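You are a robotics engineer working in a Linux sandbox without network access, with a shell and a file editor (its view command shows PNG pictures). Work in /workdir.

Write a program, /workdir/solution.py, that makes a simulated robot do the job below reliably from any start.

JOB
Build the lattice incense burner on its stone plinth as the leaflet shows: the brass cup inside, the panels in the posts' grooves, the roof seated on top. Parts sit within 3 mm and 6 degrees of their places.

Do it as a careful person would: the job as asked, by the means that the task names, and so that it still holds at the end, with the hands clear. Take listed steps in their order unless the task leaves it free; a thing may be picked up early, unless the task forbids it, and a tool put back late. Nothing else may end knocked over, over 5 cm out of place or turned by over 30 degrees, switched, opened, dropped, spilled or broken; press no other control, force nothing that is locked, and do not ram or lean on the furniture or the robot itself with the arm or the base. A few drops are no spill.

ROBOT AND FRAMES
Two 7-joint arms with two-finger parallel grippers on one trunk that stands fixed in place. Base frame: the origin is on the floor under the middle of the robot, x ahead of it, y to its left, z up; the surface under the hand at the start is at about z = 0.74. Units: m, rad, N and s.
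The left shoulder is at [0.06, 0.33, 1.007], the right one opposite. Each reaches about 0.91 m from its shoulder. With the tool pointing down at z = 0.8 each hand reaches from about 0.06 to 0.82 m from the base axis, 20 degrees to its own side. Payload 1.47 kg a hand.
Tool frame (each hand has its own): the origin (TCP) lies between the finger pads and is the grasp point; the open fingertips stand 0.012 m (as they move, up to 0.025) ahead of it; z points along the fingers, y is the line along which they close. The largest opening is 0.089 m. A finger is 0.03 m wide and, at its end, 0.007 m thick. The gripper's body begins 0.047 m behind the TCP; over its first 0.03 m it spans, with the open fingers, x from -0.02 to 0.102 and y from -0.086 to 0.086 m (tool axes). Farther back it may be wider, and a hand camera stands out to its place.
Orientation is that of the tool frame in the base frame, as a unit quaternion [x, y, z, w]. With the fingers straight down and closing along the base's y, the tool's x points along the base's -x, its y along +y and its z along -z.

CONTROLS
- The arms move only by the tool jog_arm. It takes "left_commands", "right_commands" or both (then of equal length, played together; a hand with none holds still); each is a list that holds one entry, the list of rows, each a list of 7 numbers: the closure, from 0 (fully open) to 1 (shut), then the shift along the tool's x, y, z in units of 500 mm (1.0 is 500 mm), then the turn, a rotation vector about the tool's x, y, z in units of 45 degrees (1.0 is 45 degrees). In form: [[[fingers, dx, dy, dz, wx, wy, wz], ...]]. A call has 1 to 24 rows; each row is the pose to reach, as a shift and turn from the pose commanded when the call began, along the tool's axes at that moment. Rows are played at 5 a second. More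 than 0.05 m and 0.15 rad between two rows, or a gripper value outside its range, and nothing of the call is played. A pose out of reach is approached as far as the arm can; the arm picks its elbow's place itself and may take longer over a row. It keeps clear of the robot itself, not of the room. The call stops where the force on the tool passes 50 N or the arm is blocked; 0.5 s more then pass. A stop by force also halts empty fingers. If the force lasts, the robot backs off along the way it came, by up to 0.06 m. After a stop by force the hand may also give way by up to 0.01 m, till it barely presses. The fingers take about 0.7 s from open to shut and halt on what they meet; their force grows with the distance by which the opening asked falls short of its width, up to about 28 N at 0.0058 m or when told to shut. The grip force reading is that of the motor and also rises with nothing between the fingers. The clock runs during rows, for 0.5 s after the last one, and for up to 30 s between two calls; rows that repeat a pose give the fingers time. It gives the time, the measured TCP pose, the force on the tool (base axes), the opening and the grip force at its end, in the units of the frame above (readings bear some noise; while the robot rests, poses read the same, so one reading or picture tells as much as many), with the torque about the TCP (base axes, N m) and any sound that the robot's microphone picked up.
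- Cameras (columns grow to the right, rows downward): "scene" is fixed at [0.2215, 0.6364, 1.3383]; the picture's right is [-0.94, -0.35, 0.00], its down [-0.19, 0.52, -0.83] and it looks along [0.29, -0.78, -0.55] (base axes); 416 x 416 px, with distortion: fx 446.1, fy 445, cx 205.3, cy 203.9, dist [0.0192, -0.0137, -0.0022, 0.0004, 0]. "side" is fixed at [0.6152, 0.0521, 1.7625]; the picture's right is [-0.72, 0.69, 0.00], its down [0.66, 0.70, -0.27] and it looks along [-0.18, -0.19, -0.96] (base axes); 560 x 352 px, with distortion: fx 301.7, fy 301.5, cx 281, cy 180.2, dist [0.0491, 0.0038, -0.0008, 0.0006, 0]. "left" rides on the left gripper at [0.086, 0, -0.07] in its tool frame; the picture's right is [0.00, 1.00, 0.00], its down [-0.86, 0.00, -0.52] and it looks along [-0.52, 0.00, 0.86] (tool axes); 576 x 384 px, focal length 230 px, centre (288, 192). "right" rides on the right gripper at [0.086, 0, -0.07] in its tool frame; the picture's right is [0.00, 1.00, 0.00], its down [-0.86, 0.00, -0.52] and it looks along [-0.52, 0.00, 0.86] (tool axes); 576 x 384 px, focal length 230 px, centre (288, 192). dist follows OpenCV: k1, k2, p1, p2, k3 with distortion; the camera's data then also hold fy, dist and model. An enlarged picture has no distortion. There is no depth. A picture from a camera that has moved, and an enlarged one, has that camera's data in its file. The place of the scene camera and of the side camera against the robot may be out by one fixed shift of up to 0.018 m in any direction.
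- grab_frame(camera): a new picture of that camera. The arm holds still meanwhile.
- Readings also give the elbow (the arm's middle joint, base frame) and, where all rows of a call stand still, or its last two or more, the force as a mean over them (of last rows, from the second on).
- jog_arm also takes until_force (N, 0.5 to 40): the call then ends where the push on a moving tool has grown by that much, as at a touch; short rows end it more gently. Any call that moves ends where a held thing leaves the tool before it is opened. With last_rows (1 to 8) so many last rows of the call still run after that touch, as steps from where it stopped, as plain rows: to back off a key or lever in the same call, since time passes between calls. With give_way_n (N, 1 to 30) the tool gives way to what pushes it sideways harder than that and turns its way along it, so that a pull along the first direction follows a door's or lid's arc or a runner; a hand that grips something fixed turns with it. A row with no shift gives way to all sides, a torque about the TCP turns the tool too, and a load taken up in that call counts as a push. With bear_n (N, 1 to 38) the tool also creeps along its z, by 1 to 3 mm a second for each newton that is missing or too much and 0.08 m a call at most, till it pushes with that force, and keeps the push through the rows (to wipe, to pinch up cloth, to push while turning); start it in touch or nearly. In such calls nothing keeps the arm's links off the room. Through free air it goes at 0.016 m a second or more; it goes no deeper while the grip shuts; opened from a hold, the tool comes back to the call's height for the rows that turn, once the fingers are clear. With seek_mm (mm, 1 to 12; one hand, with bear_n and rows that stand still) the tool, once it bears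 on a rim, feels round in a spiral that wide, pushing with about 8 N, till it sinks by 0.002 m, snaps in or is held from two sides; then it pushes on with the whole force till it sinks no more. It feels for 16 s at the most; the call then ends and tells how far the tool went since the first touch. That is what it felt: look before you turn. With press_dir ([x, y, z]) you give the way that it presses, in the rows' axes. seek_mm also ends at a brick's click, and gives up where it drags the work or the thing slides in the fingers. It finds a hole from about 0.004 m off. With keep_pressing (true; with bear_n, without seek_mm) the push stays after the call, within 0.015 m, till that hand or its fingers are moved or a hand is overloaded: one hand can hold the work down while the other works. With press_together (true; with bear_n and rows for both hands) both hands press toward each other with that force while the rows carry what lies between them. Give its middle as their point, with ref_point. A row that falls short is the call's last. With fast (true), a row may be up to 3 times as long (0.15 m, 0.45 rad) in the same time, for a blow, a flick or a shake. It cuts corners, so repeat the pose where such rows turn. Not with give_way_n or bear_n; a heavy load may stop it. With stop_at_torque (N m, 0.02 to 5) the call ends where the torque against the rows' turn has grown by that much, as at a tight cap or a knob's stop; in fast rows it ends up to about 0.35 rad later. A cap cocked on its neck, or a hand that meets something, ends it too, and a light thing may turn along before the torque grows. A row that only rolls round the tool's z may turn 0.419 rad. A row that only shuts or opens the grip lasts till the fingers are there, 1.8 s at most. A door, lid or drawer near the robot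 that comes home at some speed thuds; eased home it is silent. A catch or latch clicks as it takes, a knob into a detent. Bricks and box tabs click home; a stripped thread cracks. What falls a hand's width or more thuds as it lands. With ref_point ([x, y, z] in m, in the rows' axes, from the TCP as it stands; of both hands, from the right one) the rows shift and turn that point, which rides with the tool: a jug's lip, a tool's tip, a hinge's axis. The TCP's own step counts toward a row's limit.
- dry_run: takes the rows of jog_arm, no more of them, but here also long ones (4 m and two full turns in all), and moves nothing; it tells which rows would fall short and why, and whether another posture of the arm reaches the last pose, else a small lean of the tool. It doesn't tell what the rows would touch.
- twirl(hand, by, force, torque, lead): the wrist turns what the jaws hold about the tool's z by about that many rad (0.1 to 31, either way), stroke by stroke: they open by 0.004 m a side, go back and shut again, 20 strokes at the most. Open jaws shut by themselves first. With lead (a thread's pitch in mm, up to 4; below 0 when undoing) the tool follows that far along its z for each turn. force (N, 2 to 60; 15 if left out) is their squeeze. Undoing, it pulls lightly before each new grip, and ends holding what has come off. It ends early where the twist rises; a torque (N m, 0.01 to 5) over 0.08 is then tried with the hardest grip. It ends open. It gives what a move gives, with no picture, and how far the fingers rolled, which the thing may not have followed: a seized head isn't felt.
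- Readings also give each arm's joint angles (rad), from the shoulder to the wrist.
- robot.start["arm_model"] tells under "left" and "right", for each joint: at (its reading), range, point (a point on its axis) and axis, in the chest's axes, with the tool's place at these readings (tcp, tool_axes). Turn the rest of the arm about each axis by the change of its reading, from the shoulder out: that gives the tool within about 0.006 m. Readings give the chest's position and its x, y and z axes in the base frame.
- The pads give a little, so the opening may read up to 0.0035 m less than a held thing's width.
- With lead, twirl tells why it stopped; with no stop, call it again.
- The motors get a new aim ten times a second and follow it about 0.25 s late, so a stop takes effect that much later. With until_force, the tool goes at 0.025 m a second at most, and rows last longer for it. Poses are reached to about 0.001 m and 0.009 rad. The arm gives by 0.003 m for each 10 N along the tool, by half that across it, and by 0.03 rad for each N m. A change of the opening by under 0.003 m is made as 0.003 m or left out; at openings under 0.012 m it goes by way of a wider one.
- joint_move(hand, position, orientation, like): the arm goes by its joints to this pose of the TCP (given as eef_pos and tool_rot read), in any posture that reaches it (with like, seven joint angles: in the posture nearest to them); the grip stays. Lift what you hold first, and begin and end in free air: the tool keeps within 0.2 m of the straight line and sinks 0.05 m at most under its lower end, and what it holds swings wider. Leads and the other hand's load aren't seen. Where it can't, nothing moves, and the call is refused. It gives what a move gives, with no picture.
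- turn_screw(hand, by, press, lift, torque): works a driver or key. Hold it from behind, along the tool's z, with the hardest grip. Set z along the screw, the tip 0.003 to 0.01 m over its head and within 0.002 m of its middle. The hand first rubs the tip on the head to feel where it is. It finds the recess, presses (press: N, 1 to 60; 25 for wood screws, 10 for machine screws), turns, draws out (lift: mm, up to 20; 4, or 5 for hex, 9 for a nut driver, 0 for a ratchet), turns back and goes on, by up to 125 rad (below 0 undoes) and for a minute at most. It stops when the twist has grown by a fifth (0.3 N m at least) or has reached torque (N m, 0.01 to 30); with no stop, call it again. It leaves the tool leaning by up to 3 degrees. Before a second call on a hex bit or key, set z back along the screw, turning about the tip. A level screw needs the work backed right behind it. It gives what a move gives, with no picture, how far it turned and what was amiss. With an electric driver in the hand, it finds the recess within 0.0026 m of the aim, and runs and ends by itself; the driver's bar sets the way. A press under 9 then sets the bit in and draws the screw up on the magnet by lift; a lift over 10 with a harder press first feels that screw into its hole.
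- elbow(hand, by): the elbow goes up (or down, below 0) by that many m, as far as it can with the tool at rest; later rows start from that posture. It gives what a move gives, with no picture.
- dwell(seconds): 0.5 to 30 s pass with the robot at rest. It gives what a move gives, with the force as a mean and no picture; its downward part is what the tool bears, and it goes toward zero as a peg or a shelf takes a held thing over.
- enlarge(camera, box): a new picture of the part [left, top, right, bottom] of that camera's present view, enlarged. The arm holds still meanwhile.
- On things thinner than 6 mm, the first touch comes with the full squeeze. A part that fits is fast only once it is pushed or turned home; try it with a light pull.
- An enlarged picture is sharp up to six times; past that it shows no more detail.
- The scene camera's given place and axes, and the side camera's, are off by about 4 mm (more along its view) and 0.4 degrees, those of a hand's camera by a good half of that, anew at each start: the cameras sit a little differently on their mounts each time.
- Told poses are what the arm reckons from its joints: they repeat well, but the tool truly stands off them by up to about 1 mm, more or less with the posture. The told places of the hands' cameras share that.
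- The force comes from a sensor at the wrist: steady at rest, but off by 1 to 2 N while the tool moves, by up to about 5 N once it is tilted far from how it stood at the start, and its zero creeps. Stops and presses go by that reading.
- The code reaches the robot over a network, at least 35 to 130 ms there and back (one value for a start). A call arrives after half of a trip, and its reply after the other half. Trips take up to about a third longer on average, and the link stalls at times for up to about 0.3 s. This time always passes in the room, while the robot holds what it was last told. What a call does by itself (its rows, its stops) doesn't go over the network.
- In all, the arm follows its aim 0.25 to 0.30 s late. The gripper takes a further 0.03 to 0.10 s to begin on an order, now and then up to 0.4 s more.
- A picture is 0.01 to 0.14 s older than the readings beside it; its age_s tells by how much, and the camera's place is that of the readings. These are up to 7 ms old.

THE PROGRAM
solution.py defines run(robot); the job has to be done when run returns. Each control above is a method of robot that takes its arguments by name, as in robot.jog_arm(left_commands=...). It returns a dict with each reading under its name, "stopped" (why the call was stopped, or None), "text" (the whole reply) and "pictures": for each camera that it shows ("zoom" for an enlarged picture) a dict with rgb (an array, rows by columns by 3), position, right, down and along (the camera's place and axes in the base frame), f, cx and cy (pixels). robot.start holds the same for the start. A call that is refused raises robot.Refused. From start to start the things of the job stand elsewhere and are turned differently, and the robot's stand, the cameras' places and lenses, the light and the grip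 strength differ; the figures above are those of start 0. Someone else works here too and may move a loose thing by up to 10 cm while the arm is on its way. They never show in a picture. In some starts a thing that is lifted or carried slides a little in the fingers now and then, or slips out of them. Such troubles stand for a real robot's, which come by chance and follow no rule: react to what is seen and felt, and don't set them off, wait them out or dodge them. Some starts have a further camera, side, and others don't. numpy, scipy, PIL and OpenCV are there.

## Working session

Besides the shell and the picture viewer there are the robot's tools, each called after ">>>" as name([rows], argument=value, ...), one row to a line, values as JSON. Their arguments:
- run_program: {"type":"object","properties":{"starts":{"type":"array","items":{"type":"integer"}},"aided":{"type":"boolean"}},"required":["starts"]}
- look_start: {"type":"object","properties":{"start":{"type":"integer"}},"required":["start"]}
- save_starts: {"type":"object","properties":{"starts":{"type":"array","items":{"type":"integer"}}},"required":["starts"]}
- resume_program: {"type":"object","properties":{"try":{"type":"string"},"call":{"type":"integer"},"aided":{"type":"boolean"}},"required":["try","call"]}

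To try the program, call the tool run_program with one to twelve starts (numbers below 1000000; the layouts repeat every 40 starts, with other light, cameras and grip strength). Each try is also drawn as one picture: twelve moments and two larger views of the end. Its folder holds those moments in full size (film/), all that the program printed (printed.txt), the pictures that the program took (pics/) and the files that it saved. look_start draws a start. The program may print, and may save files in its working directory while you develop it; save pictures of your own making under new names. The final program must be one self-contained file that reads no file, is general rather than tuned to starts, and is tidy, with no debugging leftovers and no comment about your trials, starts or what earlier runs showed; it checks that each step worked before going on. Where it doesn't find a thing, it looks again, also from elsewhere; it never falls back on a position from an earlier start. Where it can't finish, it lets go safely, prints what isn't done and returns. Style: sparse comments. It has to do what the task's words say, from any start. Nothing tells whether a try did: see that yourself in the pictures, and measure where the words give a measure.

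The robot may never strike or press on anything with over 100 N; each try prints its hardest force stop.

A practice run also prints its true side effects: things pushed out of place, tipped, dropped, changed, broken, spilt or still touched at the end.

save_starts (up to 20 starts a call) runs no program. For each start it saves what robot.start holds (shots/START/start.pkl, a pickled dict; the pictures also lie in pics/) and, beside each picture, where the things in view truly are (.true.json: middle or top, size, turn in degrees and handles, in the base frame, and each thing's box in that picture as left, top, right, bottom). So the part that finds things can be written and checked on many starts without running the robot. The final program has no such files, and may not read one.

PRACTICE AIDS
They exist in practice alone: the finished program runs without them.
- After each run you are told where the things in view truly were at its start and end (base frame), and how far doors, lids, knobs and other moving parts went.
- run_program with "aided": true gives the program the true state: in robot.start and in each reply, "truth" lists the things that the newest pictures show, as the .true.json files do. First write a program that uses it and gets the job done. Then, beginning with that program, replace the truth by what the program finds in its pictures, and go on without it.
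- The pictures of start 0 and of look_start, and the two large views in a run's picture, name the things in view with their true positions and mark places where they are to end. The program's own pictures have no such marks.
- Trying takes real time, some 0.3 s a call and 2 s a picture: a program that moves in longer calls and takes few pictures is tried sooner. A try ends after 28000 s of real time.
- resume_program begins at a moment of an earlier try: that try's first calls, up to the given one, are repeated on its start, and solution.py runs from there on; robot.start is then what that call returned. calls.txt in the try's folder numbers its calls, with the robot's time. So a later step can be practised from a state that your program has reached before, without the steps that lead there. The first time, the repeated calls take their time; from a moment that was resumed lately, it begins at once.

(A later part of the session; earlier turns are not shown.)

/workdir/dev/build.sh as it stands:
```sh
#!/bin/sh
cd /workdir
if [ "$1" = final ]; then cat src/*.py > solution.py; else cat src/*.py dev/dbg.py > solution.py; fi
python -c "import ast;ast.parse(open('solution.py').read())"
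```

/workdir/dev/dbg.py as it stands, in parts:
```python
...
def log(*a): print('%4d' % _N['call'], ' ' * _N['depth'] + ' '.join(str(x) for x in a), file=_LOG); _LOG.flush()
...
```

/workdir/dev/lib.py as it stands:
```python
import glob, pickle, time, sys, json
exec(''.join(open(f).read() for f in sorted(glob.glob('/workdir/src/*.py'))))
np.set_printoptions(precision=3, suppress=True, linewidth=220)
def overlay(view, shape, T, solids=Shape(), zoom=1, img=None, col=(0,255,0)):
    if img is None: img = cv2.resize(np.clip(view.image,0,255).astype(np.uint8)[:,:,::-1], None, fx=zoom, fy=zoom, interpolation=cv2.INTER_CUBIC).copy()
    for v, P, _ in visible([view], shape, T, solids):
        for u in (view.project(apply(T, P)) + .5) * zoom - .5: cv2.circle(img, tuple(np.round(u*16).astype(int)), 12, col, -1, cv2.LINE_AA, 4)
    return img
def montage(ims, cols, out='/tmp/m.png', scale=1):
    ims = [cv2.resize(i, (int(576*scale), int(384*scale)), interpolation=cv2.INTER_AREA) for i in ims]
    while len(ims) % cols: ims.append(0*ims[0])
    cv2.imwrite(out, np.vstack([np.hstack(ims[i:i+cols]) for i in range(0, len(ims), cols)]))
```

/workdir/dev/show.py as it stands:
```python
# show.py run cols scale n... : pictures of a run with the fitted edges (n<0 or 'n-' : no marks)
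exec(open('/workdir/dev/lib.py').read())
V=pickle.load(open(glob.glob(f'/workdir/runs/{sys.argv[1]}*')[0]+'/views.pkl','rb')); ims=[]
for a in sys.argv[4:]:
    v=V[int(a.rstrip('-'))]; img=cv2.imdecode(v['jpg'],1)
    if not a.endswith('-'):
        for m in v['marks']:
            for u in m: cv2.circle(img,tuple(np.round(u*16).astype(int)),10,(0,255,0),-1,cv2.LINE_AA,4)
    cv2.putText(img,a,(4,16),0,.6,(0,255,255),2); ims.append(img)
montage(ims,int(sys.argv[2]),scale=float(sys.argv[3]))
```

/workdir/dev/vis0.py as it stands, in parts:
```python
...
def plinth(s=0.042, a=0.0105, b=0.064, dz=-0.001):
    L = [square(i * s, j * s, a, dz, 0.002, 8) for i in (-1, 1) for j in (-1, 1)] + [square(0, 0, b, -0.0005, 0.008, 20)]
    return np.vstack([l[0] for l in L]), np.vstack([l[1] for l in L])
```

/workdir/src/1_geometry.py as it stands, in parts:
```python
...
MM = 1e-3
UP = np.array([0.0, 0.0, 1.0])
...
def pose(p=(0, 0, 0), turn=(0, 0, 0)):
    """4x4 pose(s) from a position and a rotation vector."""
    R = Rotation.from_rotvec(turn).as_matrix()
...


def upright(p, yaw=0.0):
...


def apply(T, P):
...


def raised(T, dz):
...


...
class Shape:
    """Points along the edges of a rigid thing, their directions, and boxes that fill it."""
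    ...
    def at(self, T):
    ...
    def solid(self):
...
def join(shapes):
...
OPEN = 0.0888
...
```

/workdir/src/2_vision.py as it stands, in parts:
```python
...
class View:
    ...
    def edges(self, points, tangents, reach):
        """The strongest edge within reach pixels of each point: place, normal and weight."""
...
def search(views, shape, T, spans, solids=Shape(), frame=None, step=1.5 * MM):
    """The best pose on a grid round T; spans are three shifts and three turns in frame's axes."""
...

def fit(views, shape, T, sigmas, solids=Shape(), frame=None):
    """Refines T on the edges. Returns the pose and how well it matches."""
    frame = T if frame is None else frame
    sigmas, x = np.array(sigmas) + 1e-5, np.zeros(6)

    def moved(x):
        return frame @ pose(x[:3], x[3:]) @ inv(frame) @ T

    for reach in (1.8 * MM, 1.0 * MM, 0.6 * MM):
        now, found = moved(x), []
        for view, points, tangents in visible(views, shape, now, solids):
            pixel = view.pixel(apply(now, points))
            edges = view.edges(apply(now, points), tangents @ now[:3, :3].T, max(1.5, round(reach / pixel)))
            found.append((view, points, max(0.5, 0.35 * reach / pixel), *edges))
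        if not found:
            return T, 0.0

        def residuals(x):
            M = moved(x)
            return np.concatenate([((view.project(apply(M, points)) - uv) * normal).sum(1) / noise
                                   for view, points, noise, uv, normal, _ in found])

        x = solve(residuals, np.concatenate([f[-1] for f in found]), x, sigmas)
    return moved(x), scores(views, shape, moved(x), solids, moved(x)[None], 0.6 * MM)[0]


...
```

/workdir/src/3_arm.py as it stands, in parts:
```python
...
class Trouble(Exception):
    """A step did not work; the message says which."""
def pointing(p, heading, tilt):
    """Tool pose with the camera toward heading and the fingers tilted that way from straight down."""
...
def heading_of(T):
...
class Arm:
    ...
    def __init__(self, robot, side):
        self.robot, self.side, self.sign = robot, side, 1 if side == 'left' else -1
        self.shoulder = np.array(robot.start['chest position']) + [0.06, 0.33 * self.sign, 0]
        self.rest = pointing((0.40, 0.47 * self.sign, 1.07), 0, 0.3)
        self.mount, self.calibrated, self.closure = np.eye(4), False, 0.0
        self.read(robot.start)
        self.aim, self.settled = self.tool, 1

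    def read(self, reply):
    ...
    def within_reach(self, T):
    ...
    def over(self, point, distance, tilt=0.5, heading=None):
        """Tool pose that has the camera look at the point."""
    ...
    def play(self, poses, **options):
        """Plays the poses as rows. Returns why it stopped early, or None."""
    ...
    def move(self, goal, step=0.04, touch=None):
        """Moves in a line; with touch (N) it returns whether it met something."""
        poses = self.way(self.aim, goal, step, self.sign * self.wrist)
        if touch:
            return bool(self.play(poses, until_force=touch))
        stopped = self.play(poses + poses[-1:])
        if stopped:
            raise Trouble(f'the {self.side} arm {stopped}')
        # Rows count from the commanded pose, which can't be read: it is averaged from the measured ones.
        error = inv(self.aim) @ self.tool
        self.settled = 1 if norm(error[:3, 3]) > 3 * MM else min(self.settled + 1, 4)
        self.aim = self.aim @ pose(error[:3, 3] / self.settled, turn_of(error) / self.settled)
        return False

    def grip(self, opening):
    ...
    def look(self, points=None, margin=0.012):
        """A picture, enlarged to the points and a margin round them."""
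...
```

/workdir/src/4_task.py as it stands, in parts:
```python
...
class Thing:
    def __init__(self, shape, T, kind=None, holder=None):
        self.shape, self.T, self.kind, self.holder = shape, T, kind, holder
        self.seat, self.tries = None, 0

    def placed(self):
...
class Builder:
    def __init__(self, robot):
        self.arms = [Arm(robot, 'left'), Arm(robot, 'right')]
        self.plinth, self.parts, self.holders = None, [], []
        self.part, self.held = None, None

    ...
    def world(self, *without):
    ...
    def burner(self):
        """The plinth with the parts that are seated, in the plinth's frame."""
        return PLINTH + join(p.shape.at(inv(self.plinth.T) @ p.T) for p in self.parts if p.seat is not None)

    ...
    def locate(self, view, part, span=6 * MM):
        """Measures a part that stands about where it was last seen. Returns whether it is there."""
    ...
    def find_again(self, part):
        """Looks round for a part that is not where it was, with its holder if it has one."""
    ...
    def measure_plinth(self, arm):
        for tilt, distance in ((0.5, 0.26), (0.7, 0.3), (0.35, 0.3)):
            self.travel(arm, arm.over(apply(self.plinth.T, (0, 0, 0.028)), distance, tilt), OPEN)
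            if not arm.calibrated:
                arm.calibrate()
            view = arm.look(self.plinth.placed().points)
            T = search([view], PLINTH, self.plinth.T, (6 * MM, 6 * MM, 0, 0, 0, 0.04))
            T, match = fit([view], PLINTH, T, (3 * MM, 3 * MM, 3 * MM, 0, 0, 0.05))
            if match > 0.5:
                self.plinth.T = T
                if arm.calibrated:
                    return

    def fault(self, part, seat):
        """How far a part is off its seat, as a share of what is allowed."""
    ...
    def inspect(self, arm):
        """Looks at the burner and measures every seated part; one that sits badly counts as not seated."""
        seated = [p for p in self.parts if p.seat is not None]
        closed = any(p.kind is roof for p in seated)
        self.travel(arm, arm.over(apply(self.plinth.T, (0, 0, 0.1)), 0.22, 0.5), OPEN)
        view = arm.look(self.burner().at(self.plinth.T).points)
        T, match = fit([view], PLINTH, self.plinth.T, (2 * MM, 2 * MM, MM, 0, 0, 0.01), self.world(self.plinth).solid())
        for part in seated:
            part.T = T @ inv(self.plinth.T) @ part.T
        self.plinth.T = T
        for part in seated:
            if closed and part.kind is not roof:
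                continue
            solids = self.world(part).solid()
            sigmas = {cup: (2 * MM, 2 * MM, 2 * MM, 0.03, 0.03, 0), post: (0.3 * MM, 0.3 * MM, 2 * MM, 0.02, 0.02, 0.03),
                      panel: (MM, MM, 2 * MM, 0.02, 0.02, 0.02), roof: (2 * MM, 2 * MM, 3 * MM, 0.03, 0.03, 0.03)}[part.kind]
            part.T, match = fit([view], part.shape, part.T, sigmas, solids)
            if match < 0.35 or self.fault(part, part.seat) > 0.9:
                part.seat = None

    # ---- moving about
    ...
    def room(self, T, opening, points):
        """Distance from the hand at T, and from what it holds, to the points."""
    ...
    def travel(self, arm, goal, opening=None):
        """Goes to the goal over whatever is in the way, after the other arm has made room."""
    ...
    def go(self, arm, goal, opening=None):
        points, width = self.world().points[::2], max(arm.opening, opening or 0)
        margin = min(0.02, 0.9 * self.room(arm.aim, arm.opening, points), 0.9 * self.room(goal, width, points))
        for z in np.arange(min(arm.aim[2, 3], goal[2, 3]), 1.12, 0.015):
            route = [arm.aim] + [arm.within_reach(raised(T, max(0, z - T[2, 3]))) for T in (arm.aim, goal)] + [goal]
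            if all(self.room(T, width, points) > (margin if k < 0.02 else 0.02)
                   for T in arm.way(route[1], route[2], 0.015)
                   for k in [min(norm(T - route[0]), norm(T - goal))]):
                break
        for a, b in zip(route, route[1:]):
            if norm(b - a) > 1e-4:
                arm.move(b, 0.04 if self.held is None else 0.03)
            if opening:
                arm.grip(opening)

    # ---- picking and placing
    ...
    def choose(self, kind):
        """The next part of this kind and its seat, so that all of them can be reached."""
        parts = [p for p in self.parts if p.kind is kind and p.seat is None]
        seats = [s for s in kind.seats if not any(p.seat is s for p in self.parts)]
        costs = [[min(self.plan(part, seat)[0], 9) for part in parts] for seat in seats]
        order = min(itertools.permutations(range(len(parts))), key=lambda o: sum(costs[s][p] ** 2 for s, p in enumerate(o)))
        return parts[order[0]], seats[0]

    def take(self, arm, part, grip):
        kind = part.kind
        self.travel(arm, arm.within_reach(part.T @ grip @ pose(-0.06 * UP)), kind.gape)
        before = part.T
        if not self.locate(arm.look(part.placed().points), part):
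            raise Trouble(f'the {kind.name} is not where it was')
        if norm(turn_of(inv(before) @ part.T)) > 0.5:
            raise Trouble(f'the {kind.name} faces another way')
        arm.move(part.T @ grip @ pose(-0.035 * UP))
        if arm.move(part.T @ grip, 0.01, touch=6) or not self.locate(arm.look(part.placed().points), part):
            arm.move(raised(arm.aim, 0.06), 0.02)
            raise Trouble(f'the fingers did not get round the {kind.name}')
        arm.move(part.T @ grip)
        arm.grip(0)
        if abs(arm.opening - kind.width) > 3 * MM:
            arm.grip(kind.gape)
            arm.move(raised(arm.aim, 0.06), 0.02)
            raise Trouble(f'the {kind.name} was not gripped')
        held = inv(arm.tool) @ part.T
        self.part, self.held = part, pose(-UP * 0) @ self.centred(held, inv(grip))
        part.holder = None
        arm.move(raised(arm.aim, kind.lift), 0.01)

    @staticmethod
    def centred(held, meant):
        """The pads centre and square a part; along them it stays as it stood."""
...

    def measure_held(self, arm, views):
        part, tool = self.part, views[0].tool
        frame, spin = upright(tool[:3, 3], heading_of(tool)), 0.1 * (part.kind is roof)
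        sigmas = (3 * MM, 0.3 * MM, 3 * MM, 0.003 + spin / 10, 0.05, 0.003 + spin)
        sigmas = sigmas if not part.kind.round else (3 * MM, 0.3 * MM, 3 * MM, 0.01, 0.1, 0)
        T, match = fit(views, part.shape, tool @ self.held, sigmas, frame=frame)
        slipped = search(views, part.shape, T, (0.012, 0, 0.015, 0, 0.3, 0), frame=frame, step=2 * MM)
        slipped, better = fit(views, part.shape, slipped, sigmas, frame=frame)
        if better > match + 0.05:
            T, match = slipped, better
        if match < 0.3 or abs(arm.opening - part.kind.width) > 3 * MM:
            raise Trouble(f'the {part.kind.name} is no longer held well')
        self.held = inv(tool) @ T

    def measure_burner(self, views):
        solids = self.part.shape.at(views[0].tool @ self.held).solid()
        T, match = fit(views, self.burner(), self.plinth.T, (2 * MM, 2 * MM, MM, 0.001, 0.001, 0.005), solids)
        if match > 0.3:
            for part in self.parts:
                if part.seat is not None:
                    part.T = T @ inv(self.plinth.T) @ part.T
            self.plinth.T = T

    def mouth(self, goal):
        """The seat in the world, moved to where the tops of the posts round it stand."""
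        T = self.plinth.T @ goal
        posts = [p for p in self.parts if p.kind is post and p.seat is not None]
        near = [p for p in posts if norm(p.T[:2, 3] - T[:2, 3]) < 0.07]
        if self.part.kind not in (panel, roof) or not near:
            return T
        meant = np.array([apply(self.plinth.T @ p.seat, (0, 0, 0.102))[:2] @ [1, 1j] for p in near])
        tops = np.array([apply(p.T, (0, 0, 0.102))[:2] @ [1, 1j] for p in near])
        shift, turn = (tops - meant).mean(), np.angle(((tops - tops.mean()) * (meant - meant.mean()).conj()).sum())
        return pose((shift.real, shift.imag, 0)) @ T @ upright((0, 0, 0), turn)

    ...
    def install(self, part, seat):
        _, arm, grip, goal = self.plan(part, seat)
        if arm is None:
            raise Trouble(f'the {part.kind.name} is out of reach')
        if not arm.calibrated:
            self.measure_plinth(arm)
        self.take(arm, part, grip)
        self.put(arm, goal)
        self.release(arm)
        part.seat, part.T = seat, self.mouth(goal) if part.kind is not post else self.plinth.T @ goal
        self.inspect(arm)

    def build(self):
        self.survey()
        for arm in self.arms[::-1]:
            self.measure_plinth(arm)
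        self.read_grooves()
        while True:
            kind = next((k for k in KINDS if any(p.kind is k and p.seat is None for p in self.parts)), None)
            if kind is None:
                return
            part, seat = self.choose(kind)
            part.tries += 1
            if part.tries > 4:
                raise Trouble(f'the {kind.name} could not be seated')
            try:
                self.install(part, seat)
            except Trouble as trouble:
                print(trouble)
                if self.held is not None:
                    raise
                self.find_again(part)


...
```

```bash
cd /workdir && cut -c1-170 runs/013_start0/log.txt | grep -v 'fit locate POST' | head -70
```

```text
   0 > survey 
  16  best_of PLINTH q 0.79 (537.1 -37.9 739.0|-0.1 0.0) [0, 1, 2, 3, 4, 5]
  16  best_of CUP q 0.71 (461.9 -432.1 739.2|-0.0 0.0) [0, 1, 2, 3, 4, 5]
  16  best_of ROOF q 0.66 (473.7 126.0 739.2|69.2 0.0) [0, 1, 2, 3, 4, 5]
  16  best_of ? q 0.51 (606.6 169.3 740.5|93.5 0.0) [0, 1, 2, 3, 4, 5]
  16  best_of ? q 0.60 (493.6 -275.0 741.3|55.0 0.0) [0, 1, 2, 3, 4, 5]
  16 > measure_plinth 
  20  fit measure_plinth PLINTH pic [8] q 0.95 (539.2 -39.2 740.1|0.0 0.0) d [ 0.62  0.21  1.14 -0.   -0.    2.59]
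  20 > measure_plinth 
  25  fit measure_plinth PLINTH pic [11] q 0.95 (539.8 -39.6 739.7|-0.0 0.0) d [ 0.59 -0.39 -0.39  0.   -0.   -0.92]
  25 > read_grooves 
  33 > take right cup (461.9 -432.1 739.2|-0.0 0.0) tilt 0.10 twist -0.80 stretch 0.322
  37  fit locate CUP pic [16] q 0.92 (465.1 -431.6 741.2|0.0 0.2) d [ 0.13 -1.1   1.99  3.61  0.99  0.  ]
  39  move right {'until_force': 6} to (465.1 -431.8 775.0|-60.0 174.5) err [-0.38 -0.23 -0.04] 3 mrad open 61.9 
  40  fit locate CUP pic [17] q 0.91 (465.1 -431.5 740.8|0.0 0.3) d [ 0.03  0.13 -0.39  1.4   0.48  0.  ]
  43 > put (539.8 -39.6 761.7|90.0 0.0) twist -0.02 stretch 0.461
  48  fit measure_held CUP pic [18, 19] q 0.78 (537.6 -40.3 788.8|89.9 1.1) d [-0.89 -0.07 -1.45 -1.23 20.28  0.  ]
  48  fit measure_held CUP pic [18, 19] q 0.78 (537.6 -40.4 788.8|89.9 1.2) d [-0.03 -0.02 -0.05  0.13  0.81 -0.  ]
  48  fit measure_burner ? pic [18, 19] q 0.88 (539.2 -39.1 740.3|0.0 0.0) d [-0.59  0.51  0.55  0.14 -0.36  0.75]
  51  fit measure_held CUP pic [20, 21] q 0.80 (539.0 -38.6 774.0|89.9 0.1) d [ 0.13 -0.01  0.3   1.74 -3.62  0.  ]
  51  fit measure_held CUP pic [20, 21] q 0.80 (539.0 -38.6 774.0|89.9 0.1) d [ 2.01 -0.03  3.75  0.13  0.49  0.  ]
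  51  fit measure_burner ? pic [20, 21] q 0.89 (539.7 -39.0 740.3|-0.0 0.0) d [ 0.44  0.05  0.01  0.21  0.41 -0.48]
  53  move right {'until_force': 3} to (540.2 -38.6 798.4|30.0 173.2) err [0.19 0.12 1.65] 2 mrad open 39.6 stopped in row 8 (right hand): TOUCH
  54  fit measure_held CUP pic [22] q 0.81 (540.0 -38.8 765.6|89.9 0.5) d [ 0.04  0.08  0.15 -0.87 -7.07 -0.  ]
  54  fit measure_held CUP pic [22] q 0.81 (540.0 -38.7 765.6|89.9 0.6) d [-0.    0.01  0.04 -0.55 -1.49 -0.  ]
  58  fit measure_held CUP pic [23, 24] q 0.80 (539.5 -38.8 773.2|89.9 0.2) d [-0.11 -0.04 -0.14  1.48  3.52  0.  ]
  58  fit measure_held CUP pic [23, 24] q 0.80 (539.6 -38.8 773.2|89.9 0.2) d [ 2.   -0.01  3.78 -0.45 -0.74  0.  ]
  58  fit measure_burner ? pic [23, 24] q 0.86 (539.3 -39.2 740.3|0.0 0.0) d [-0.36 -0.16  0.01  0.03 -0.3   0.42]
  60  move right {'until_force': 3} to (539.9 -38.8 798.4|30.0 173.3) err [ 0.29 -0.72  0.25] 5 mrad open 39.6 
  61  move right {'until_force': 5} to (539.9 -38.8 794.4|30.0 173.3) err [ 0.49 -0.82  2.35] 5 mrad open 39.6 
  62  fit measure_held CUP pic [25] q 0.77 (539.8 -39.6 762.5|89.9 0.3) d [ 0.31  0.02  0.07  1.12  9.65 -0.  ]
  62  fit measure_held CUP pic [25] q 0.78 (538.8 -40.0 761.6|89.9 1.0) d [  1.18   0.15   3.     1.42 -62.5   -0.  ]
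  62 > release 
  64 > inspect 
  67  fit inspect PLINTH pic [26] q 0.96 (539.1 -39.4 740.4|0.0 0.0) d [-0.17 -0.23  0.09  0.   -0.    0.6 ]
  67  fit inspect CUP pic [26] q 0.85 (539.7 -39.9 762.0|90.0 0.2) d [-0.46 -0.55 -0.4   4.06 -1.21 -0.  ]
  67 > take left post (602.9 266.0 745.8|-86.6 0.0) tilt 0.10 twist 0.18 stretch 0.453
  73  move left {'until_force': 6} to (602.0 266.4 839.5|3.5 174.0) err [0.15 0.6  0.04] 4 mrad open 42.5 
  77 > put (581.1 2.6 750.4|-180.0 0.0) twist -1.01 stretch 0.536
  82  fit measure_held POST pic [29, 30] q 0.81 (581.5 4.7 789.0|179.9 0.4) d [-2.04  0.02 -1.74 -0.75 -5.67  1.39]
  82  fit measure_held POST pic [29, 30] q 0.60 (582.1 -5.7 788.5|179.9 6.9) d [1.51 0.05 0.88 6.   6.22 0.73]
  82  fit measure_burner ? pic [29, 30] q 0.93 (540.3 -39.4 740.4|-0.0 0.2) d [ 1.2  -0.03 -0.01  2.01 -2.51 -1.36]
  85  fit measure_held POST pic [31, 32] q 0.78 (582.9 2.9 773.9|179.9 0.3) d [-0.02 -0.02  0.05 -2.2  -3.22 -0.  ]
  85  fit measure_held POST pic [31, 32] q 0.77 (582.9 -0.9 773.6|179.9 2.5) d [ 3.44  0.01  3.41 -0.45 14.63 -0.24]
  85  fit measure_burner ? pic [31, 32] q 0.93 (540.0 -39.4 740.0|-0.0 0.2) d [-0.37  0.05 -0.41  0.29 -0.39 -0.11]
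  87  move left {'until_force': 3} to (581.6 0.3 859.9|-90.2 175.2) err [0.75 0.19 0.28] 2 mrad open 19.9 
  88  move left {'until_force': 6} to (581.6 0.3 850.9|-90.2 175.2) err [0.65 0.79 8.08] 2 mrad open 19.9 stopped in row 3 (left hand): TOUCH
  89  fit measure_held POST pic [33] q 0.84 (582.6 3.6 762.3|179.9 0.4) d [-0.02 -0.   -0.07  0.6   2.89  0.99]
  89  fit measure_held POST pic [33] q 0.83 (582.6 3.6 762.3|180.0 0.4) d [ 4.01  0.    3.63  0.04 19.62  0.72]
  93  fit measure_held POST pic [34, 35] q 0.80 (582.0 2.2 773.4|179.9 0.3) d [ 0.05  0.01  0.1   0.69 -3.28  0.18]
  93  fit measure_held POST pic [34, 35] q 0.80 (582.0 -0.8 773.1|180.0 2.0) d [ 3.47  0.01  3.35  0.16 23.16  0.3 ]
  93  fit measure_burner ? pic [34, 35] q 0.94 (540.2 -39.5 739.8|-0.0 0.3) d [ 0.29 -0.12 -0.24  0.51 -0.97  0.13]
  95  move left {'until_force': 3} to (581.8 0.2 859.7|-90.2 175.3) err [-0.12  0.23  0.39] 3 mrad open 19.9 
  96  move left {'until_force': 6} to (581.8 0.2 850.7|-90.2 175.3) err [ 0.08  0.43 -0.01] 5 mrad open 19.9 
  97  move left {'until_force': 5} to (581.8 0.2 843.7|-90.2 175.3) err [0.08 0.43 0.59] 7 mrad open 19.9 
  98  fit measure_held POST pic [36] q 0.73 (582.7 7.1 747.2|-180.0 2.4) d [-0.63  0.01 -0.68  2.16 32.17  0.48]
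  98  fit measure_held POST pic [36] q 0.78 (582.8 11.2 746.9|180.0 4.6) d [ 3.7   0.02  3.14 -0.03 18.16 -0.37]
  98 > release 
 100 > inspect 
 103  fit inspect PLINTH pic [37] q 0.95 (540.0 -39.5 740.0|-0.0 0.3) d [-0.24 -0.02  0.28  0.    0.    0.44]
 103  fit inspect CUP pic [37] q 0.84 (540.6 -40.0 761.5|90.0 0.9) d [  0.03  -0.17  -0.11 -10.3   -7.48  -0.  ]
 103  fit inspect POST pic [37] q 0.81 (582.5 2.6 746.9|179.8 0.4) d [-0.55 -0.18 -3.42  7.93 -9.58 -3.35]
 103 > take left post (614.8 71.5 745.1|-176.7 0.0) tilt 0.10 twist 0.49 stretch 0.520
 108  move left {'until_force': 6} to (614.5 71.9 839.8|3.5 174.0) err [ 0.49  0.43 -0.41] 7 mrad open 42.0 
 112 > put (582.0 2.4 750.3|180.0 0.3) twist 0.56 stretch 0.528
 115  move left {} to (581.5 2.1 885.4|-0.0 174.2) err [ 4.66 -4.23 22.11] 30 mrad open 19.9 
 117  fit measure_held POST pic [40, 41] q 0.22 (587.7 -2.3 812.5|179.9 1.8) d [-1.28 -0.03  0.05  6.19 -0.45  0.12]
 117  fit measure_held POST pic [40, 41] q 0.37 (573.4 -2.4 827.2|179.9 10.0) d [  1.36  -0.04   1.79  -0.83 -13.38  -0.64]
 117  fit measure_burner ? pic [40, 41] q 0.79 (540.2 -39.4 740.1|-0.1 0.0) d [ 0.24  0.11  0.04 -2.38  4.16 -1.99]
 118  TEXT stops so far: 1, the hardest at 62 N
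```

```bash
cd /workdir && python dev/show.py 013 2 1 34 35 37 27
```

```text
(no output)
```

View /tmp/m.png

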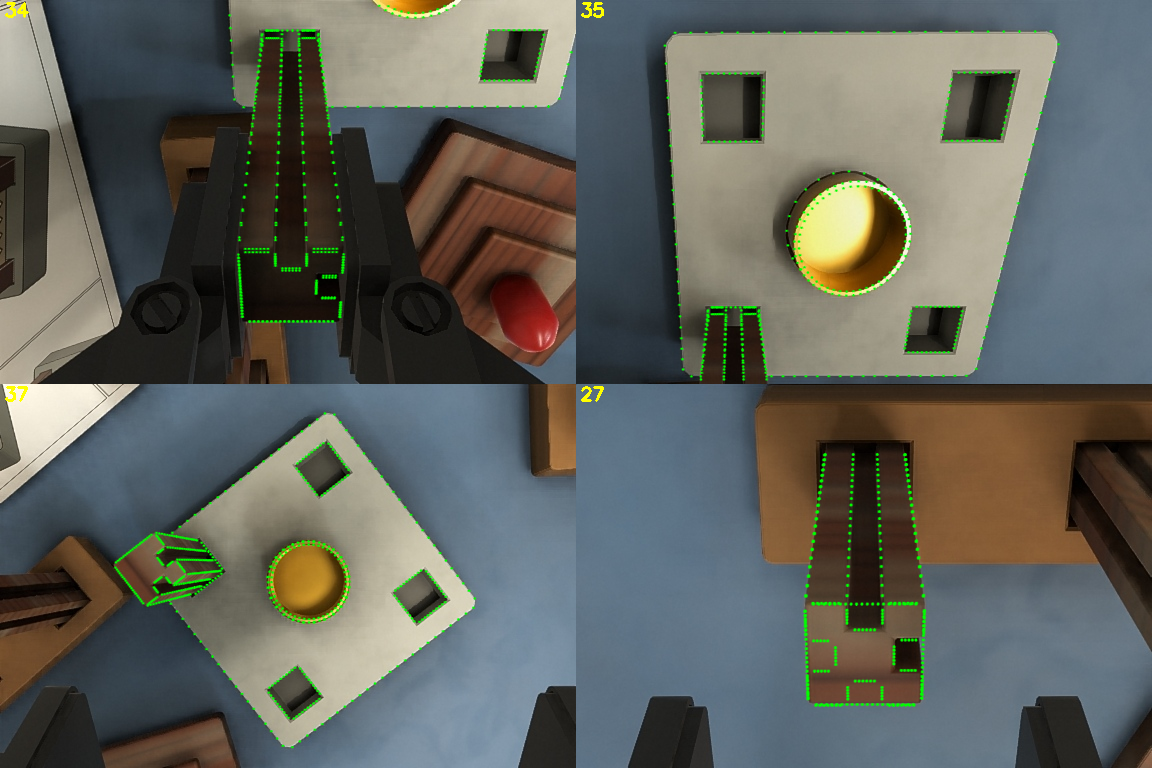

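```bash
cd /workdir && python - <<'EOF'
p='src/2_vision.py'; s=open(p).read()
s=s.replace("""            edges = view.edges(apply(now, points), tangents @ now[:3, :3].T, max(1.5, round(reach / pixel)))
            found.append((view, points, max(0.5, 0.35 * reach / pixel), *edges))""",
"""            uv, normal, weight = view.edges(apply(now, points), tangents @ now[:3, :3].T, max(1.5, round(reach / pixel)))
            # Errors are shared along an edge, so a picture counts as a few points only.
            found.append((view, points, max(0.5, 0.35 * reach / pixel), uv, normal, weight * min(1, 24 / len(points))))""")
s=s.replace('''def fit(views, shape, T, sigmas, solids=Shape(), frame=None):
    """Refines T on the edges. Returns the pose and how well it matches."""''','''def fit(views, shape, T, sigmas, solids=Shape(), frame=None):
    """Refines T on the edges; sigmas say how far it may be off. Returns the pose and how well it matches."""''')
open(p,'w').write(s)

p='src/3_arm.py'; s=open(p).read()
s=s.replace("""        error = inv(self.aim) @ self.tool
        self.settled = 1 if""","""        error = inv(self.aim) @ self.tool
        if norm(error[:3, 3]) > 0.015:
            self.aim = self.tool
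            raise Trouble(f'the {self.side} arm fell short')
        self.settled = 1 if""")
open(p,'w').write(s)

p='src/4_task.py'; s=open(p).read()
s=s.replace("self.seat, self.tries = None, 0","self.seat, self.seated, self.tries = None, False, 0")
s=s.replace("for p in self.parts if p.seat is not None)","for p in self.parts if p.seated)")
s=s.replace("seated = [p for p in self.parts if p.seat is not None]","seated = [p for p in self.parts if p.seated]")
s=s.replace("""            sigmas = {cup: (2 * MM, 2 * MM, 2 * MM, 0.03, 0.03, 0), post: (0.3 * MM, 0.3 * MM, 2 * MM, 0.02, 0.02, 0.03),
                      panel: (MM, MM, 2 * MM, 0.02, 0.02, 0.02), roof: (2 * MM, 2 * MM, 3 * MM, 0.03, 0.03, 0.03)}[part.kind]
            part.T, match = fit([view], part.shape, part.T, sigmas, solids)
            if match < 0.35 or self.fault(part, part.seat) > 0.9:
                part.seat = None
""","""            sigmas = {cup: (2 * MM, 2 * MM, MM, 0.02, 0.02, 0), post: (0.3 * MM, 0.3 * MM, 0.3 * MM, 0.015, 0.015, 0.03),
                      panel: (MM, MM, 0.5 * MM, 0.02, 0.02, 0.02), roof: (2 * MM, 2 * MM, 2 * MM, 0.03, 0.03, 0.03)}[part.kind]
            T = search([view], part.shape, self.plinth.T @ part.seat, (2 * MM, 2 * MM, 0, 0, 0, 0), solids, step=MM)
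            part.T, match = fit([view], part.shape, T, sigmas, solids)
            part.seated = match > 0.35 and self.fault(part, part.seat) < 0.9
""")
s=s.replace("""        parts = [p for p in self.parts if p.kind is kind and p.seat is None]
        seats = [s""","""        for part in self.parts:
            if part.kind is kind and part.seat is not None and not part.seated:
                return part, part.seat
        parts = [p for p in self.parts if p.kind is kind and p.seat is None]
        seats = [s""")
a=s.index("    def measure_held("); b=s.index("    def mouth(")
s=s[:a]+'''    def measure_held(self, arm, views):
        """Measures the part in the fingers, in case it has slid."""
        part, tool = self.part, views[0].tool
        frame, solids = upright(tool[:3, 3], heading_of(tool)), self.world().solid()
        spin = {cup: 0, roof: 0.1}.get(part.kind, 0.003)
        roll = {cup: 0.01, roof: 0.01}.get(part.kind, 0.003)
        T, match = fit(views, part.shape, tool @ self.gripped, (0.5 * MM, 0.3 * MM, 0.4 * MM, roll, 0.01, spin), solids, frame)
        slid = search(views, part.shape, T, (0.012, 0, 0.015, 0, 0.3, 0), solids, frame, 2 * MM)
        slid, better = fit(views, part.shape, slid, (3 * MM, 0.3 * MM, 3 * MM, roll, 0.05, spin), solids, frame)
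        if better > match + 0.08:
            T, match, self.gripped = slid, better, inv(tool) @ slid
        if match < 0.3 or abs(arm.opening - part.kind.width) > 3 * MM:
            raise Trouble(f'the {part.kind.name} is no longer held well')
        self.held = inv(tool) @ T

    def measure_burner(self, views):
        solids = self.part.shape.at(views[0].tool @ self.held).solid()
        T, match = fit(views, self.burner(), self.plinth.T, (2 * MM, 2 * MM, 0.5 * MM, 0, 0, 0.005), solids)
        if match > 0.3:
            self.shift_burner(T)

    def shift_burner(self, T):
        for part in self.parts:
            if part.seated:
                part.T = T @ inv(self.plinth.T) @ part.T
        self.plinth.T = T

'''+s[b:]
s=s.replace("""        for part in seated:
            part.T = T @ inv(self.plinth.T) @ part.T
        self.plinth.T = T
""","""        self.shift_burner(T)
""")
s=s.replace("posts = [p for p in self.parts if p.kind is post and p.seat is not None]","posts = [p for p in self.parts if p.kind is post and p.seated]")
s=s.replace("self.part, self.held = part, pose(-UP * 0) @ self.centred(held, inv(grip))","self.part, self.held = part, self.centred(held, inv(grip))\n        self.gripped = self.held")
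s=s.replace("self.part, self.held = None, None","self.part = self.held = self.gripped = None")
s=s.replace("part.seat, part.T = seat, self.mouth(goal) if part.kind is not post else self.plinth.T @ goal","part.seat, part.seated = seat, True")
s=s.replace("any(p.kind is k and p.seat is None for p in self.parts)), None)","any(p.kind is k and not p.seated for p in self.parts)), None)")
s=s.replace("""        for a, b in zip(route, route[1:]):
            if norm(b - a) > 1e-4:
                arm.move(b, 0.04 if self.held is None else 0.03)
""","""        for a, b in zip(route, route[1:]):
            guarded = b is goal and self.room(goal, width, points) < 0.03
            if norm(b - a) > 1e-4 and arm.move(b, 0.04 if self.held is None else 0.03, 8 if guarded else None):
                arm.move(a)
                raise Trouble(f'the {arm.side} hand met something')
""")
open(p,'w').write(s)
EOF
dev/build.sh
```

```text
(no output)
```

>>> run_program(starts=[0])

```text
start 0: the program ran to its end; ended at 64 s after 43 calls; force stops 0; side effects: none; picture: runs/014_start0/film.png
truly, at the start (base frame, m): brass ash cup middle [0.465, -0.431, 0.752], turned 90.0 degrees; grooved post middle [0.603, 0.266, 0.797], turned -86.0 degrees; grooved post middle [0.607, 0.201, 0.797], turned 4.0 degrees; grooved post middle [0.611, 0.136, 0.797], turned -86.0 degrees; grooved post middle [0.615, 0.071, 0.797], turned -176.0 degrees; lattice panel middle [0.535, -0.221, 0.787], turned -35.0 degrees; lattice panel middle [0.509, -0.257, 0.787], turned -35.0 degrees; lattice panel middle [0.484, -0.293, 0.787], turned -35.0 degrees; lattice panel middle [0.459, -0.329, 0.787], turned -35.0 degrees; stepped roof middle [0.475, 0.125, 0.769], turned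 -111.0 degrees; panel holder middle [0.497, -0.275, 0.753], turned -125.0 degrees; stone plinth middle [0.54, -0.04, 0.754], turned -90.0 degrees; post holder middle [0.609, 0.169, 0.75], turned -86.0 degrees; leaflet middle [0.777, 0.039, 0.873], turned -88.0 degrees
truly, at the end (base frame, m): brass ash cup middle [0.464, -0.432, 0.752], turned 86.0 degrees; grooved post middle [0.603, 0.266, 0.797], turned -86.0 degrees; grooved post middle [0.607, 0.201, 0.797], turned 4.0 degrees; grooved post middle [0.611, 0.136, 0.797], turned -86.0 degrees; grooved post middle [0.615, 0.071, 0.797], turned -176.0 degrees; lattice panel middle [0.535, -0.221, 0.787], turned -35.0 degrees; lattice panel middle [0.509, -0.257, 0.787], turned -35.0 degrees; lattice panel middle [0.484, -0.293, 0.787], turned -35.0 degrees; lattice panel middle [0.459, -0.329, 0.787], turned -35.0 degrees; stepped roof middle [0.475, 0.125, 0.769], turned -111.0 degrees; panel holder middle [0.497, -0.275, 0.753], turned -125.0 degrees; black thumb nut middle [0.41, 0.56, 0.752], turned -90.0 degrees; swivel cover middle [0.5, 0.58, 0.746], turned -87.0 degrees; dark tier middle [0.6, 0.58, 0.751], turned -93.0 degrees; stone plinth middle [0.54, -0.04, 0.754], turned -90.0 degrees; carousel disc middle [0.527, -0.84, 0.765], turned -70.0 degrees
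the right arm stopped in row 3 (right hand): the held thing left the tool; the commanded pose is now the measured one
Not finished: the right arm stopped in row 3 (right hand): the held thing left the tool; the commanded pose is now the measured one
```

```bash
cd /workdir && cut -c1-200 runs/014_start0/log.txt | grep -v 'fit locate POST' | sed -n '12,22p'; tail -5 runs/014_start0/calls.txt; cat runs/014_start0/printed.txt | head
```

```text
  33 > take right cup (461.7 -431.9 739.0|-0.0 0.0) tilt 0.10 twist -0.80 stretch 0.322
  37  fit locate CUP pic [16] q 0.92 (465.1 -431.6 741.0|0.0 0.1) d [ 0.4   0.3   2.03  1.54  0.75 -0.  ]
  39  move right {'until_force': 6} to (465.1 -431.7 774.8|-60.0 174.4) err [ 0.05 -0.3  -0.53] 4 mrad open 61.9 
  40  fit locate CUP pic [17] q 0.91 (465.1 -431.7 741.0|0.0 0.1) d [-0.01 -0.02  0.04  0.58  0.38 -0.  ]
  43  move right {} to (465.2 -431.8 789.8|-60.0 174.4) err [0.71 0.08 0.73] 1 mrad open 15.1 stopped in row 3 (right hand): the held thing left the tool
  43  ! TROUBLE the right arm stopped in row 3 (right hand): the held thing left the tool; the commanded pose is now the measured one
  43 end cup (465.1 -431.7 741.0|0.0 0.1) False tries 1
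  43 end roof (472.8 125.9 740.3|68.8 0.0) False tries 0
  43 end post (615.0 71.5 746.1|-176.7 0.0) False tries 0
  43 end post (611.0 136.5 746.3|-86.4 0.0) False tries 0
  43 end post (607.1 201.4 746.4|3.8 0.0) False tries 0
39 59.7 s jog_arm
40 59.8 s enlarge
41 60.8 s jog_arm
42 62.4 s jog_arm
43 63.6 s jog_arm
the right arm stopped in row 3 (right hand): the held thing left the tool; the commanded pose is now the measured one
Not finished: the right arm stopped in row 3 (right hand): the held thing left the tool; the commanded pose is now the measured one
```

View /workdir/runs/014_start0/film.png

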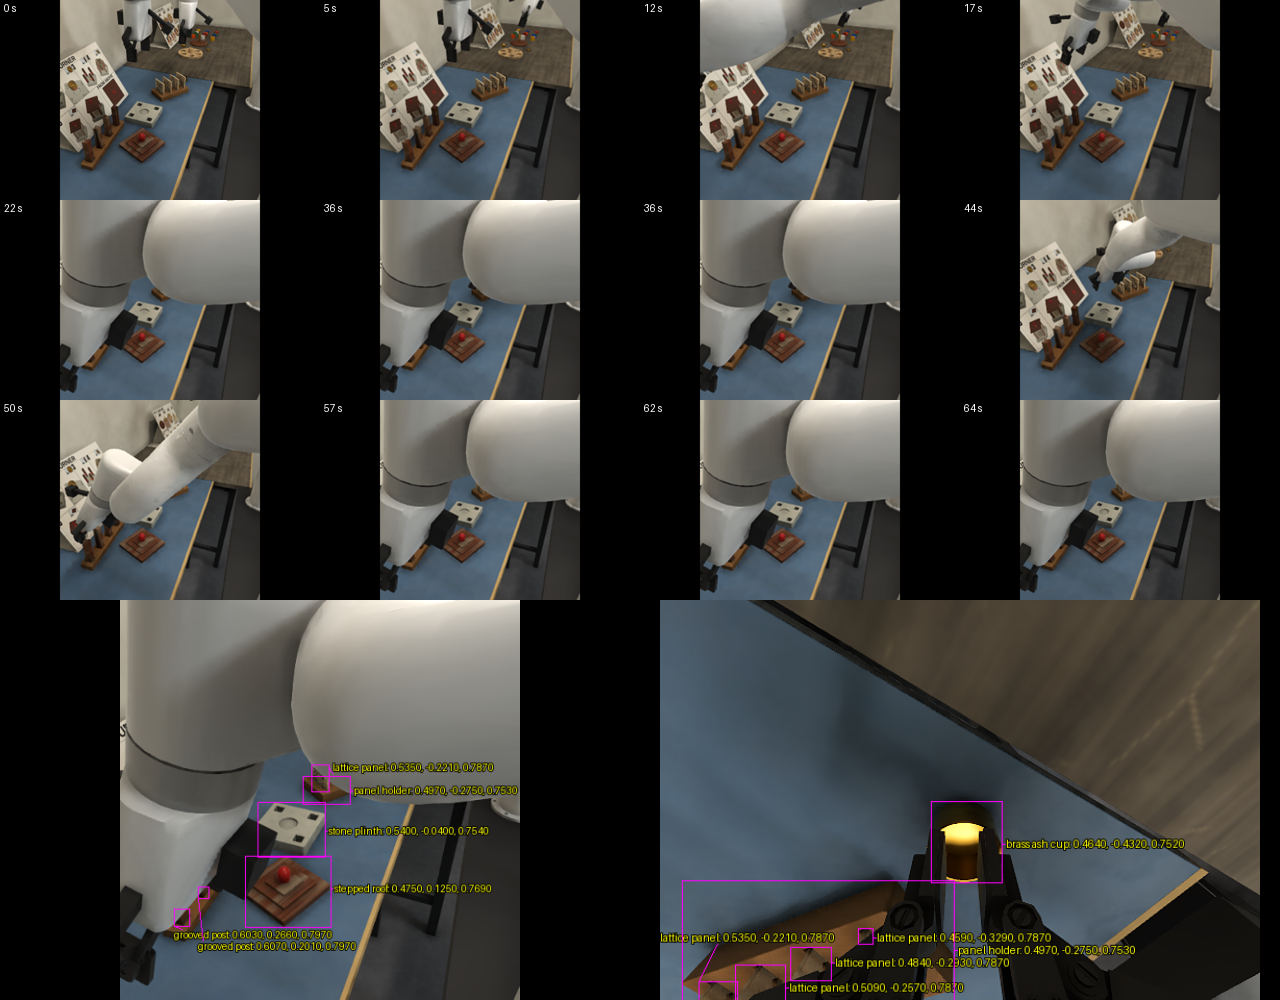

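```bash
cd /workdir && python - <<'EOF'
p='src/3_arm.py'; s=open(p).read()
s=s.replace("pointing((0.40, 0.47 * self.sign, 1.07), 0, 0.3)","pointing((0.48, 0.62 * self.sign, 1.08), 0, 0.3)")
open(p,'w').write(s)
p='src/4_task.py'; s=open(p).read()
s=s.replace("""                print(trouble)
                if self.held is not None:
                    raise
                self.find_again(part)
""","""                self.recover(part, trouble)

    def recover(self, part, trouble):
        arm = self.arm
        if self.held is not None:
            arm.play([arm.aim] * 4)
            if arm.opening > part.kind.width - 3 * MM:
                raise trouble
            self.held = None
            arm.move(arm.within_reach(raised(arm.aim, 0.04)), 0.02)
        top = apply(part.T, (0, 0, part.kind.tips))
        self.travel(arm, arm.over(top, 0.2), OPEN)
        if not self.locate(arm.look(part.placed().points, 0.03), part, 0.015):
            self.find_again(part)
""")
s=s.replace("""        if not arm.calibrated:
            self.measure_plinth(arm)
        self.take(""","""        self.arm = arm
        if not arm.calibrated:
            self.measure_plinth(arm)
        self.take(""")
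s=s.replace("""        part.holder = None
        arm.move(raised(arm.aim, kind.lift), 0.01)
""","""        arm.move(raised(arm.aim, kind.lift), 0.01)
""")
s=s.replace("part.seat, part.seated = seat, True","part.seat, part.seated, part.holder = seat, True, None")
s=s.replace("self.part = self.held = self.gripped = None","self.arm = self.part = self.held = self.gripped = None")
open(p,'w').write(s)
EOF
cat > dev/sum.py <<'EOF'
# one line per run: troubles, retries, minimal matches
import sys,glob,re
for d in sorted(sum((glob.glob(f'/workdir/runs/{a}*') for a in sys.argv[1:]),[])):
    L=open(d+'/log.txt').read().split('\n'); ev=[]; cur=''; n=0; last=''
    for l in L:
        m=re.search(r'> take (\w)\w+ (\w+)',l)
        if m: cur=m[2]
        if '> put' in l: n=0
        if 'fit measure_burner' in l:
            n+=1
            if n>2: ev.append(f'retry-{cur}@{l[:4].strip()}')
        if 'TROUBLE' in l:
            t=l.split('TROUBLE ')[1]
            if t!=last: ev.append(f'[{cur}@{l[:4].strip()}: '+re.sub(r'the |stopped in row.*?\): |; the comm.*|; comm.*','',t)[:50]+']')
            last=t
        elif '>' in l: last=''
        if 'Traceback' in l: ev.append('CRASH')
    ends=[l for l in L if ' end ' in l]; f=[float(x) for l in ends for x in re.findall(r'fault ([\d.]+)',l)]
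    print(d.split('/')[-1],'placed',len(f),'worst %.2f'%max(f,default=0),L[-2].split()[0],'calls',' '.join(L[-2].split()[1:]),' '.join(ev))
EOF
dev/build.sh
```

```text
(no output)
```

>>> run_program(starts=[0,26,8])

```text
start 0: the program ran to its end; ended at 434 s after 327 calls; force stops 0; side effects: ib panel1 is still touched; picture: runs/015_start0/film.png
truly, at the start (base frame, m): brass ash cup middle [0.465, -0.431, 0.752], turned 90.0 degrees; grooved post middle [0.603, 0.266, 0.797], turned -86.0 degrees; grooved post middle [0.607, 0.201, 0.797], turned 4.0 degrees; grooved post middle [0.611, 0.136, 0.797], turned -86.0 degrees; grooved post middle [0.615, 0.071, 0.797], turned -176.0 degrees; lattice panel middle [0.535, -0.221, 0.787], turned -35.0 degrees; lattice panel middle [0.509, -0.257, 0.787], turned -35.0 degrees; lattice panel middle [0.484, -0.293, 0.787], turned -35.0 degrees; lattice panel middle [0.459, -0.329, 0.787], turned -35.0 degrees; stepped roof middle [0.475, 0.125, 0.769], turned -111.0 degrees; panel holder middle [0.497, -0.275, 0.753], turned -125.0 degrees; stone plinth middle [0.54, -0.04, 0.754], turned -90.0 degrees; post holder middle [0.609, 0.169, 0.75], turned -86.0 degrees; leaflet middle [0.777, 0.039, 0.873], turned -88.0 degrees
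truly, at the end (base frame, m): brass ash cup middle [0.541, -0.039, 0.774], turned 178.0 degrees; grooved post middle [0.582, 0.002, 0.801], turned 180.0 degrees; grooved post middle [0.498, -0.082, 0.801], turned 0.0 degrees; grooved post middle [0.498, 0.002, 0.801], turned -90.0 degrees; grooved post middle [0.582, -0.081, 0.801], turned 90.0 degrees; lattice panel middle [0.539, -0.082, 0.809], turned 1.0 degrees; lattice panel middle [0.543, 0.001, 0.901], turned 0.0 degrees; lattice panel middle [0.497, -0.04, 0.809], turned 90.0 degrees; lattice panel middle [0.582, -0.04, 0.809], turned 89.0 degrees; stepped roof middle [0.475, 0.125, 0.769], turned -111.0 degrees; stone plinth middle [0.54, -0.04, 0.754], turned -90.0 degrees; leaflet middle [0.777, 0.039, 0.873], turned -88.0 degrees; post holder middle [0.609, 0.169, 0.75], turned -86.0 degrees; swivel cover middle [0.5, 0.58, 0.746], turned -87.0 degrees; panel holder middle [0.496, -0.276, 0.753], turned -126.0 degrees; black thumb nut middle [0.41, 0.56, 0.752], turned -90.0 degrees
Not finished: the panel did not go in

start 26: the program ran to its end; ended at 276 s after 216 calls; force stops 0; side effects: ib panel0 is still touched; picture: runs/015_start26/film.png
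truly, at the start (base frame, m): brass ash cup middle [0.572, -0.076, 0.752], turned 33.0 degrees; grooved post middle [0.75, 0.338, 0.797], turned -90.0 degrees; grooved post middle [0.75, 0.273, 0.797], turned 0.0 degrees; grooved post middle [0.75, 0.208, 0.797], turned -90.0 degrees; grooved post middle [0.75, 0.143, 0.797], turned -180.0 degrees; lattice panel middle [0.614, -0.156, 0.787], turned -2.0 degrees; lattice panel middle [0.612, -0.2, 0.787], turned -2.0 degrees; lattice panel middle [0.611, -0.244, 0.787], turned -2.0 degrees; lattice panel middle [0.609, -0.288, 0.787], turned -2.0 degrees; stepped roof middle [0.582, 0.238, 0.769], turned 126.0 degrees; panel holder middle [0.611, -0.222, 0.753], turned -92.0 degrees; post holder middle [0.75, 0.24, 0.75], turned -90.0 degrees; stone plinth middle [0.69, 0.01, 0.754], turned -90.0 degrees
truly, at the end (base frame, m): brass ash cup middle [0.691, 0.01, 0.774], turned 3.0 degrees; grooved post middle [0.648, 0.052, 0.801], turned -90.0 degrees; grooved post middle [0.732, -0.032, 0.801], turned 90.0 degrees; grooved post middle [0.648, -0.032, 0.801], turned 0.0 degrees; grooved post middle [0.731, 0.057, 0.801], turned 180.0 degrees; lattice panel middle [0.729, 0.053, 0.894], turned -89.0 degrees; lattice panel middle [0.612, -0.2, 0.787], turned -2.0 degrees; lattice panel middle [0.611, -0.244, 0.787], turned -2.0 degrees; lattice panel middle [0.61, -0.288, 0.787], turned -2.0 degrees; stepped roof middle [0.582, 0.238, 0.769], turned 126.0 degrees; stone plinth middle [0.69, 0.01, 0.754], turned -90.0 degrees; leaflet middle [0.903, -0.002, 0.873], turned -93.0 degrees; post holder middle [0.75, 0.24, 0.75], turned -90.0 degrees; panel holder middle [0.612, -0.222, 0.753], turned -92.0 degrees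; carousel disc middle [0.677, -0.79, 0.765], turned -70.0 degrees
Not finished: the left arm fell short

start 8: the program ran to its end; ended at 436 s after 314 calls; force stops 0; side effects: none; picture: runs/015_start8/film.png
truly, at the start (base frame, m): brass ash cup middle [0.629, 0.219, 0.752], turned -120.0 degrees; grooved post middle [0.72, 0.466, 0.797], turned -96.0 degrees; grooved post middle [0.713, 0.401, 0.797], turned -6.0 degrees; grooved post middle [0.707, 0.337, 0.797], turned -96.0 degrees; grooved post middle [0.7, 0.272, 0.797], turned 174.0 degrees; lattice panel middle [0.626, -0.11, 0.787], turned 24.0 degrees; lattice panel middle [0.644, -0.151, 0.787], turned 24.0 degrees; lattice panel middle [0.661, -0.191, 0.787], turned 24.0 degrees; lattice panel middle [0.679, -0.231, 0.787], turned 24.0 degrees; stepped roof middle [0.556, 0.399, 0.769], turned 107.0 degrees; carousel disc middle [0.677, -0.69, 0.765], turned -70.0 degrees; carousel foot middle [0.667, -0.94, 0.786], turned -90.0 degrees
truly, at the end (base frame, m): brass ash cup middle [0.69, 0.11, 0.774], turned -30.0 degrees; grooved post middle [0.732, 0.152, 0.801], turned -179.0 degrees; grooved post middle [0.648, 0.068, 0.801], turned 0.0 degrees; grooved post middle [0.648, 0.152, 0.801], turned -90.0 degrees; grooved post middle [0.732, 0.068, 0.801], turned 90.0 degrees; lattice panel middle [0.732, 0.111, 0.809], turned -90.0 degrees; lattice panel middle [0.69, 0.152, 0.81], turned 1.0 degrees; lattice panel middle [0.648, 0.11, 0.809], turned 90.0 degrees; lattice panel middle [0.69, 0.068, 0.809], turned 0.0 degrees; stepped roof middle [0.691, 0.11, 0.875], turned 90.0 degrees; black thumb nut middle [0.56, 0.71, 0.752], turned -90.0 degrees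; swivel cover middle [0.65, 0.73, 0.746], turned -87.0 degrees; carousel disc middle [0.677, -0.69, 0.765], turned -70.0 degrees; dark tier middle [0.75, 0.73, 0.751], turned -93.0 degrees
```

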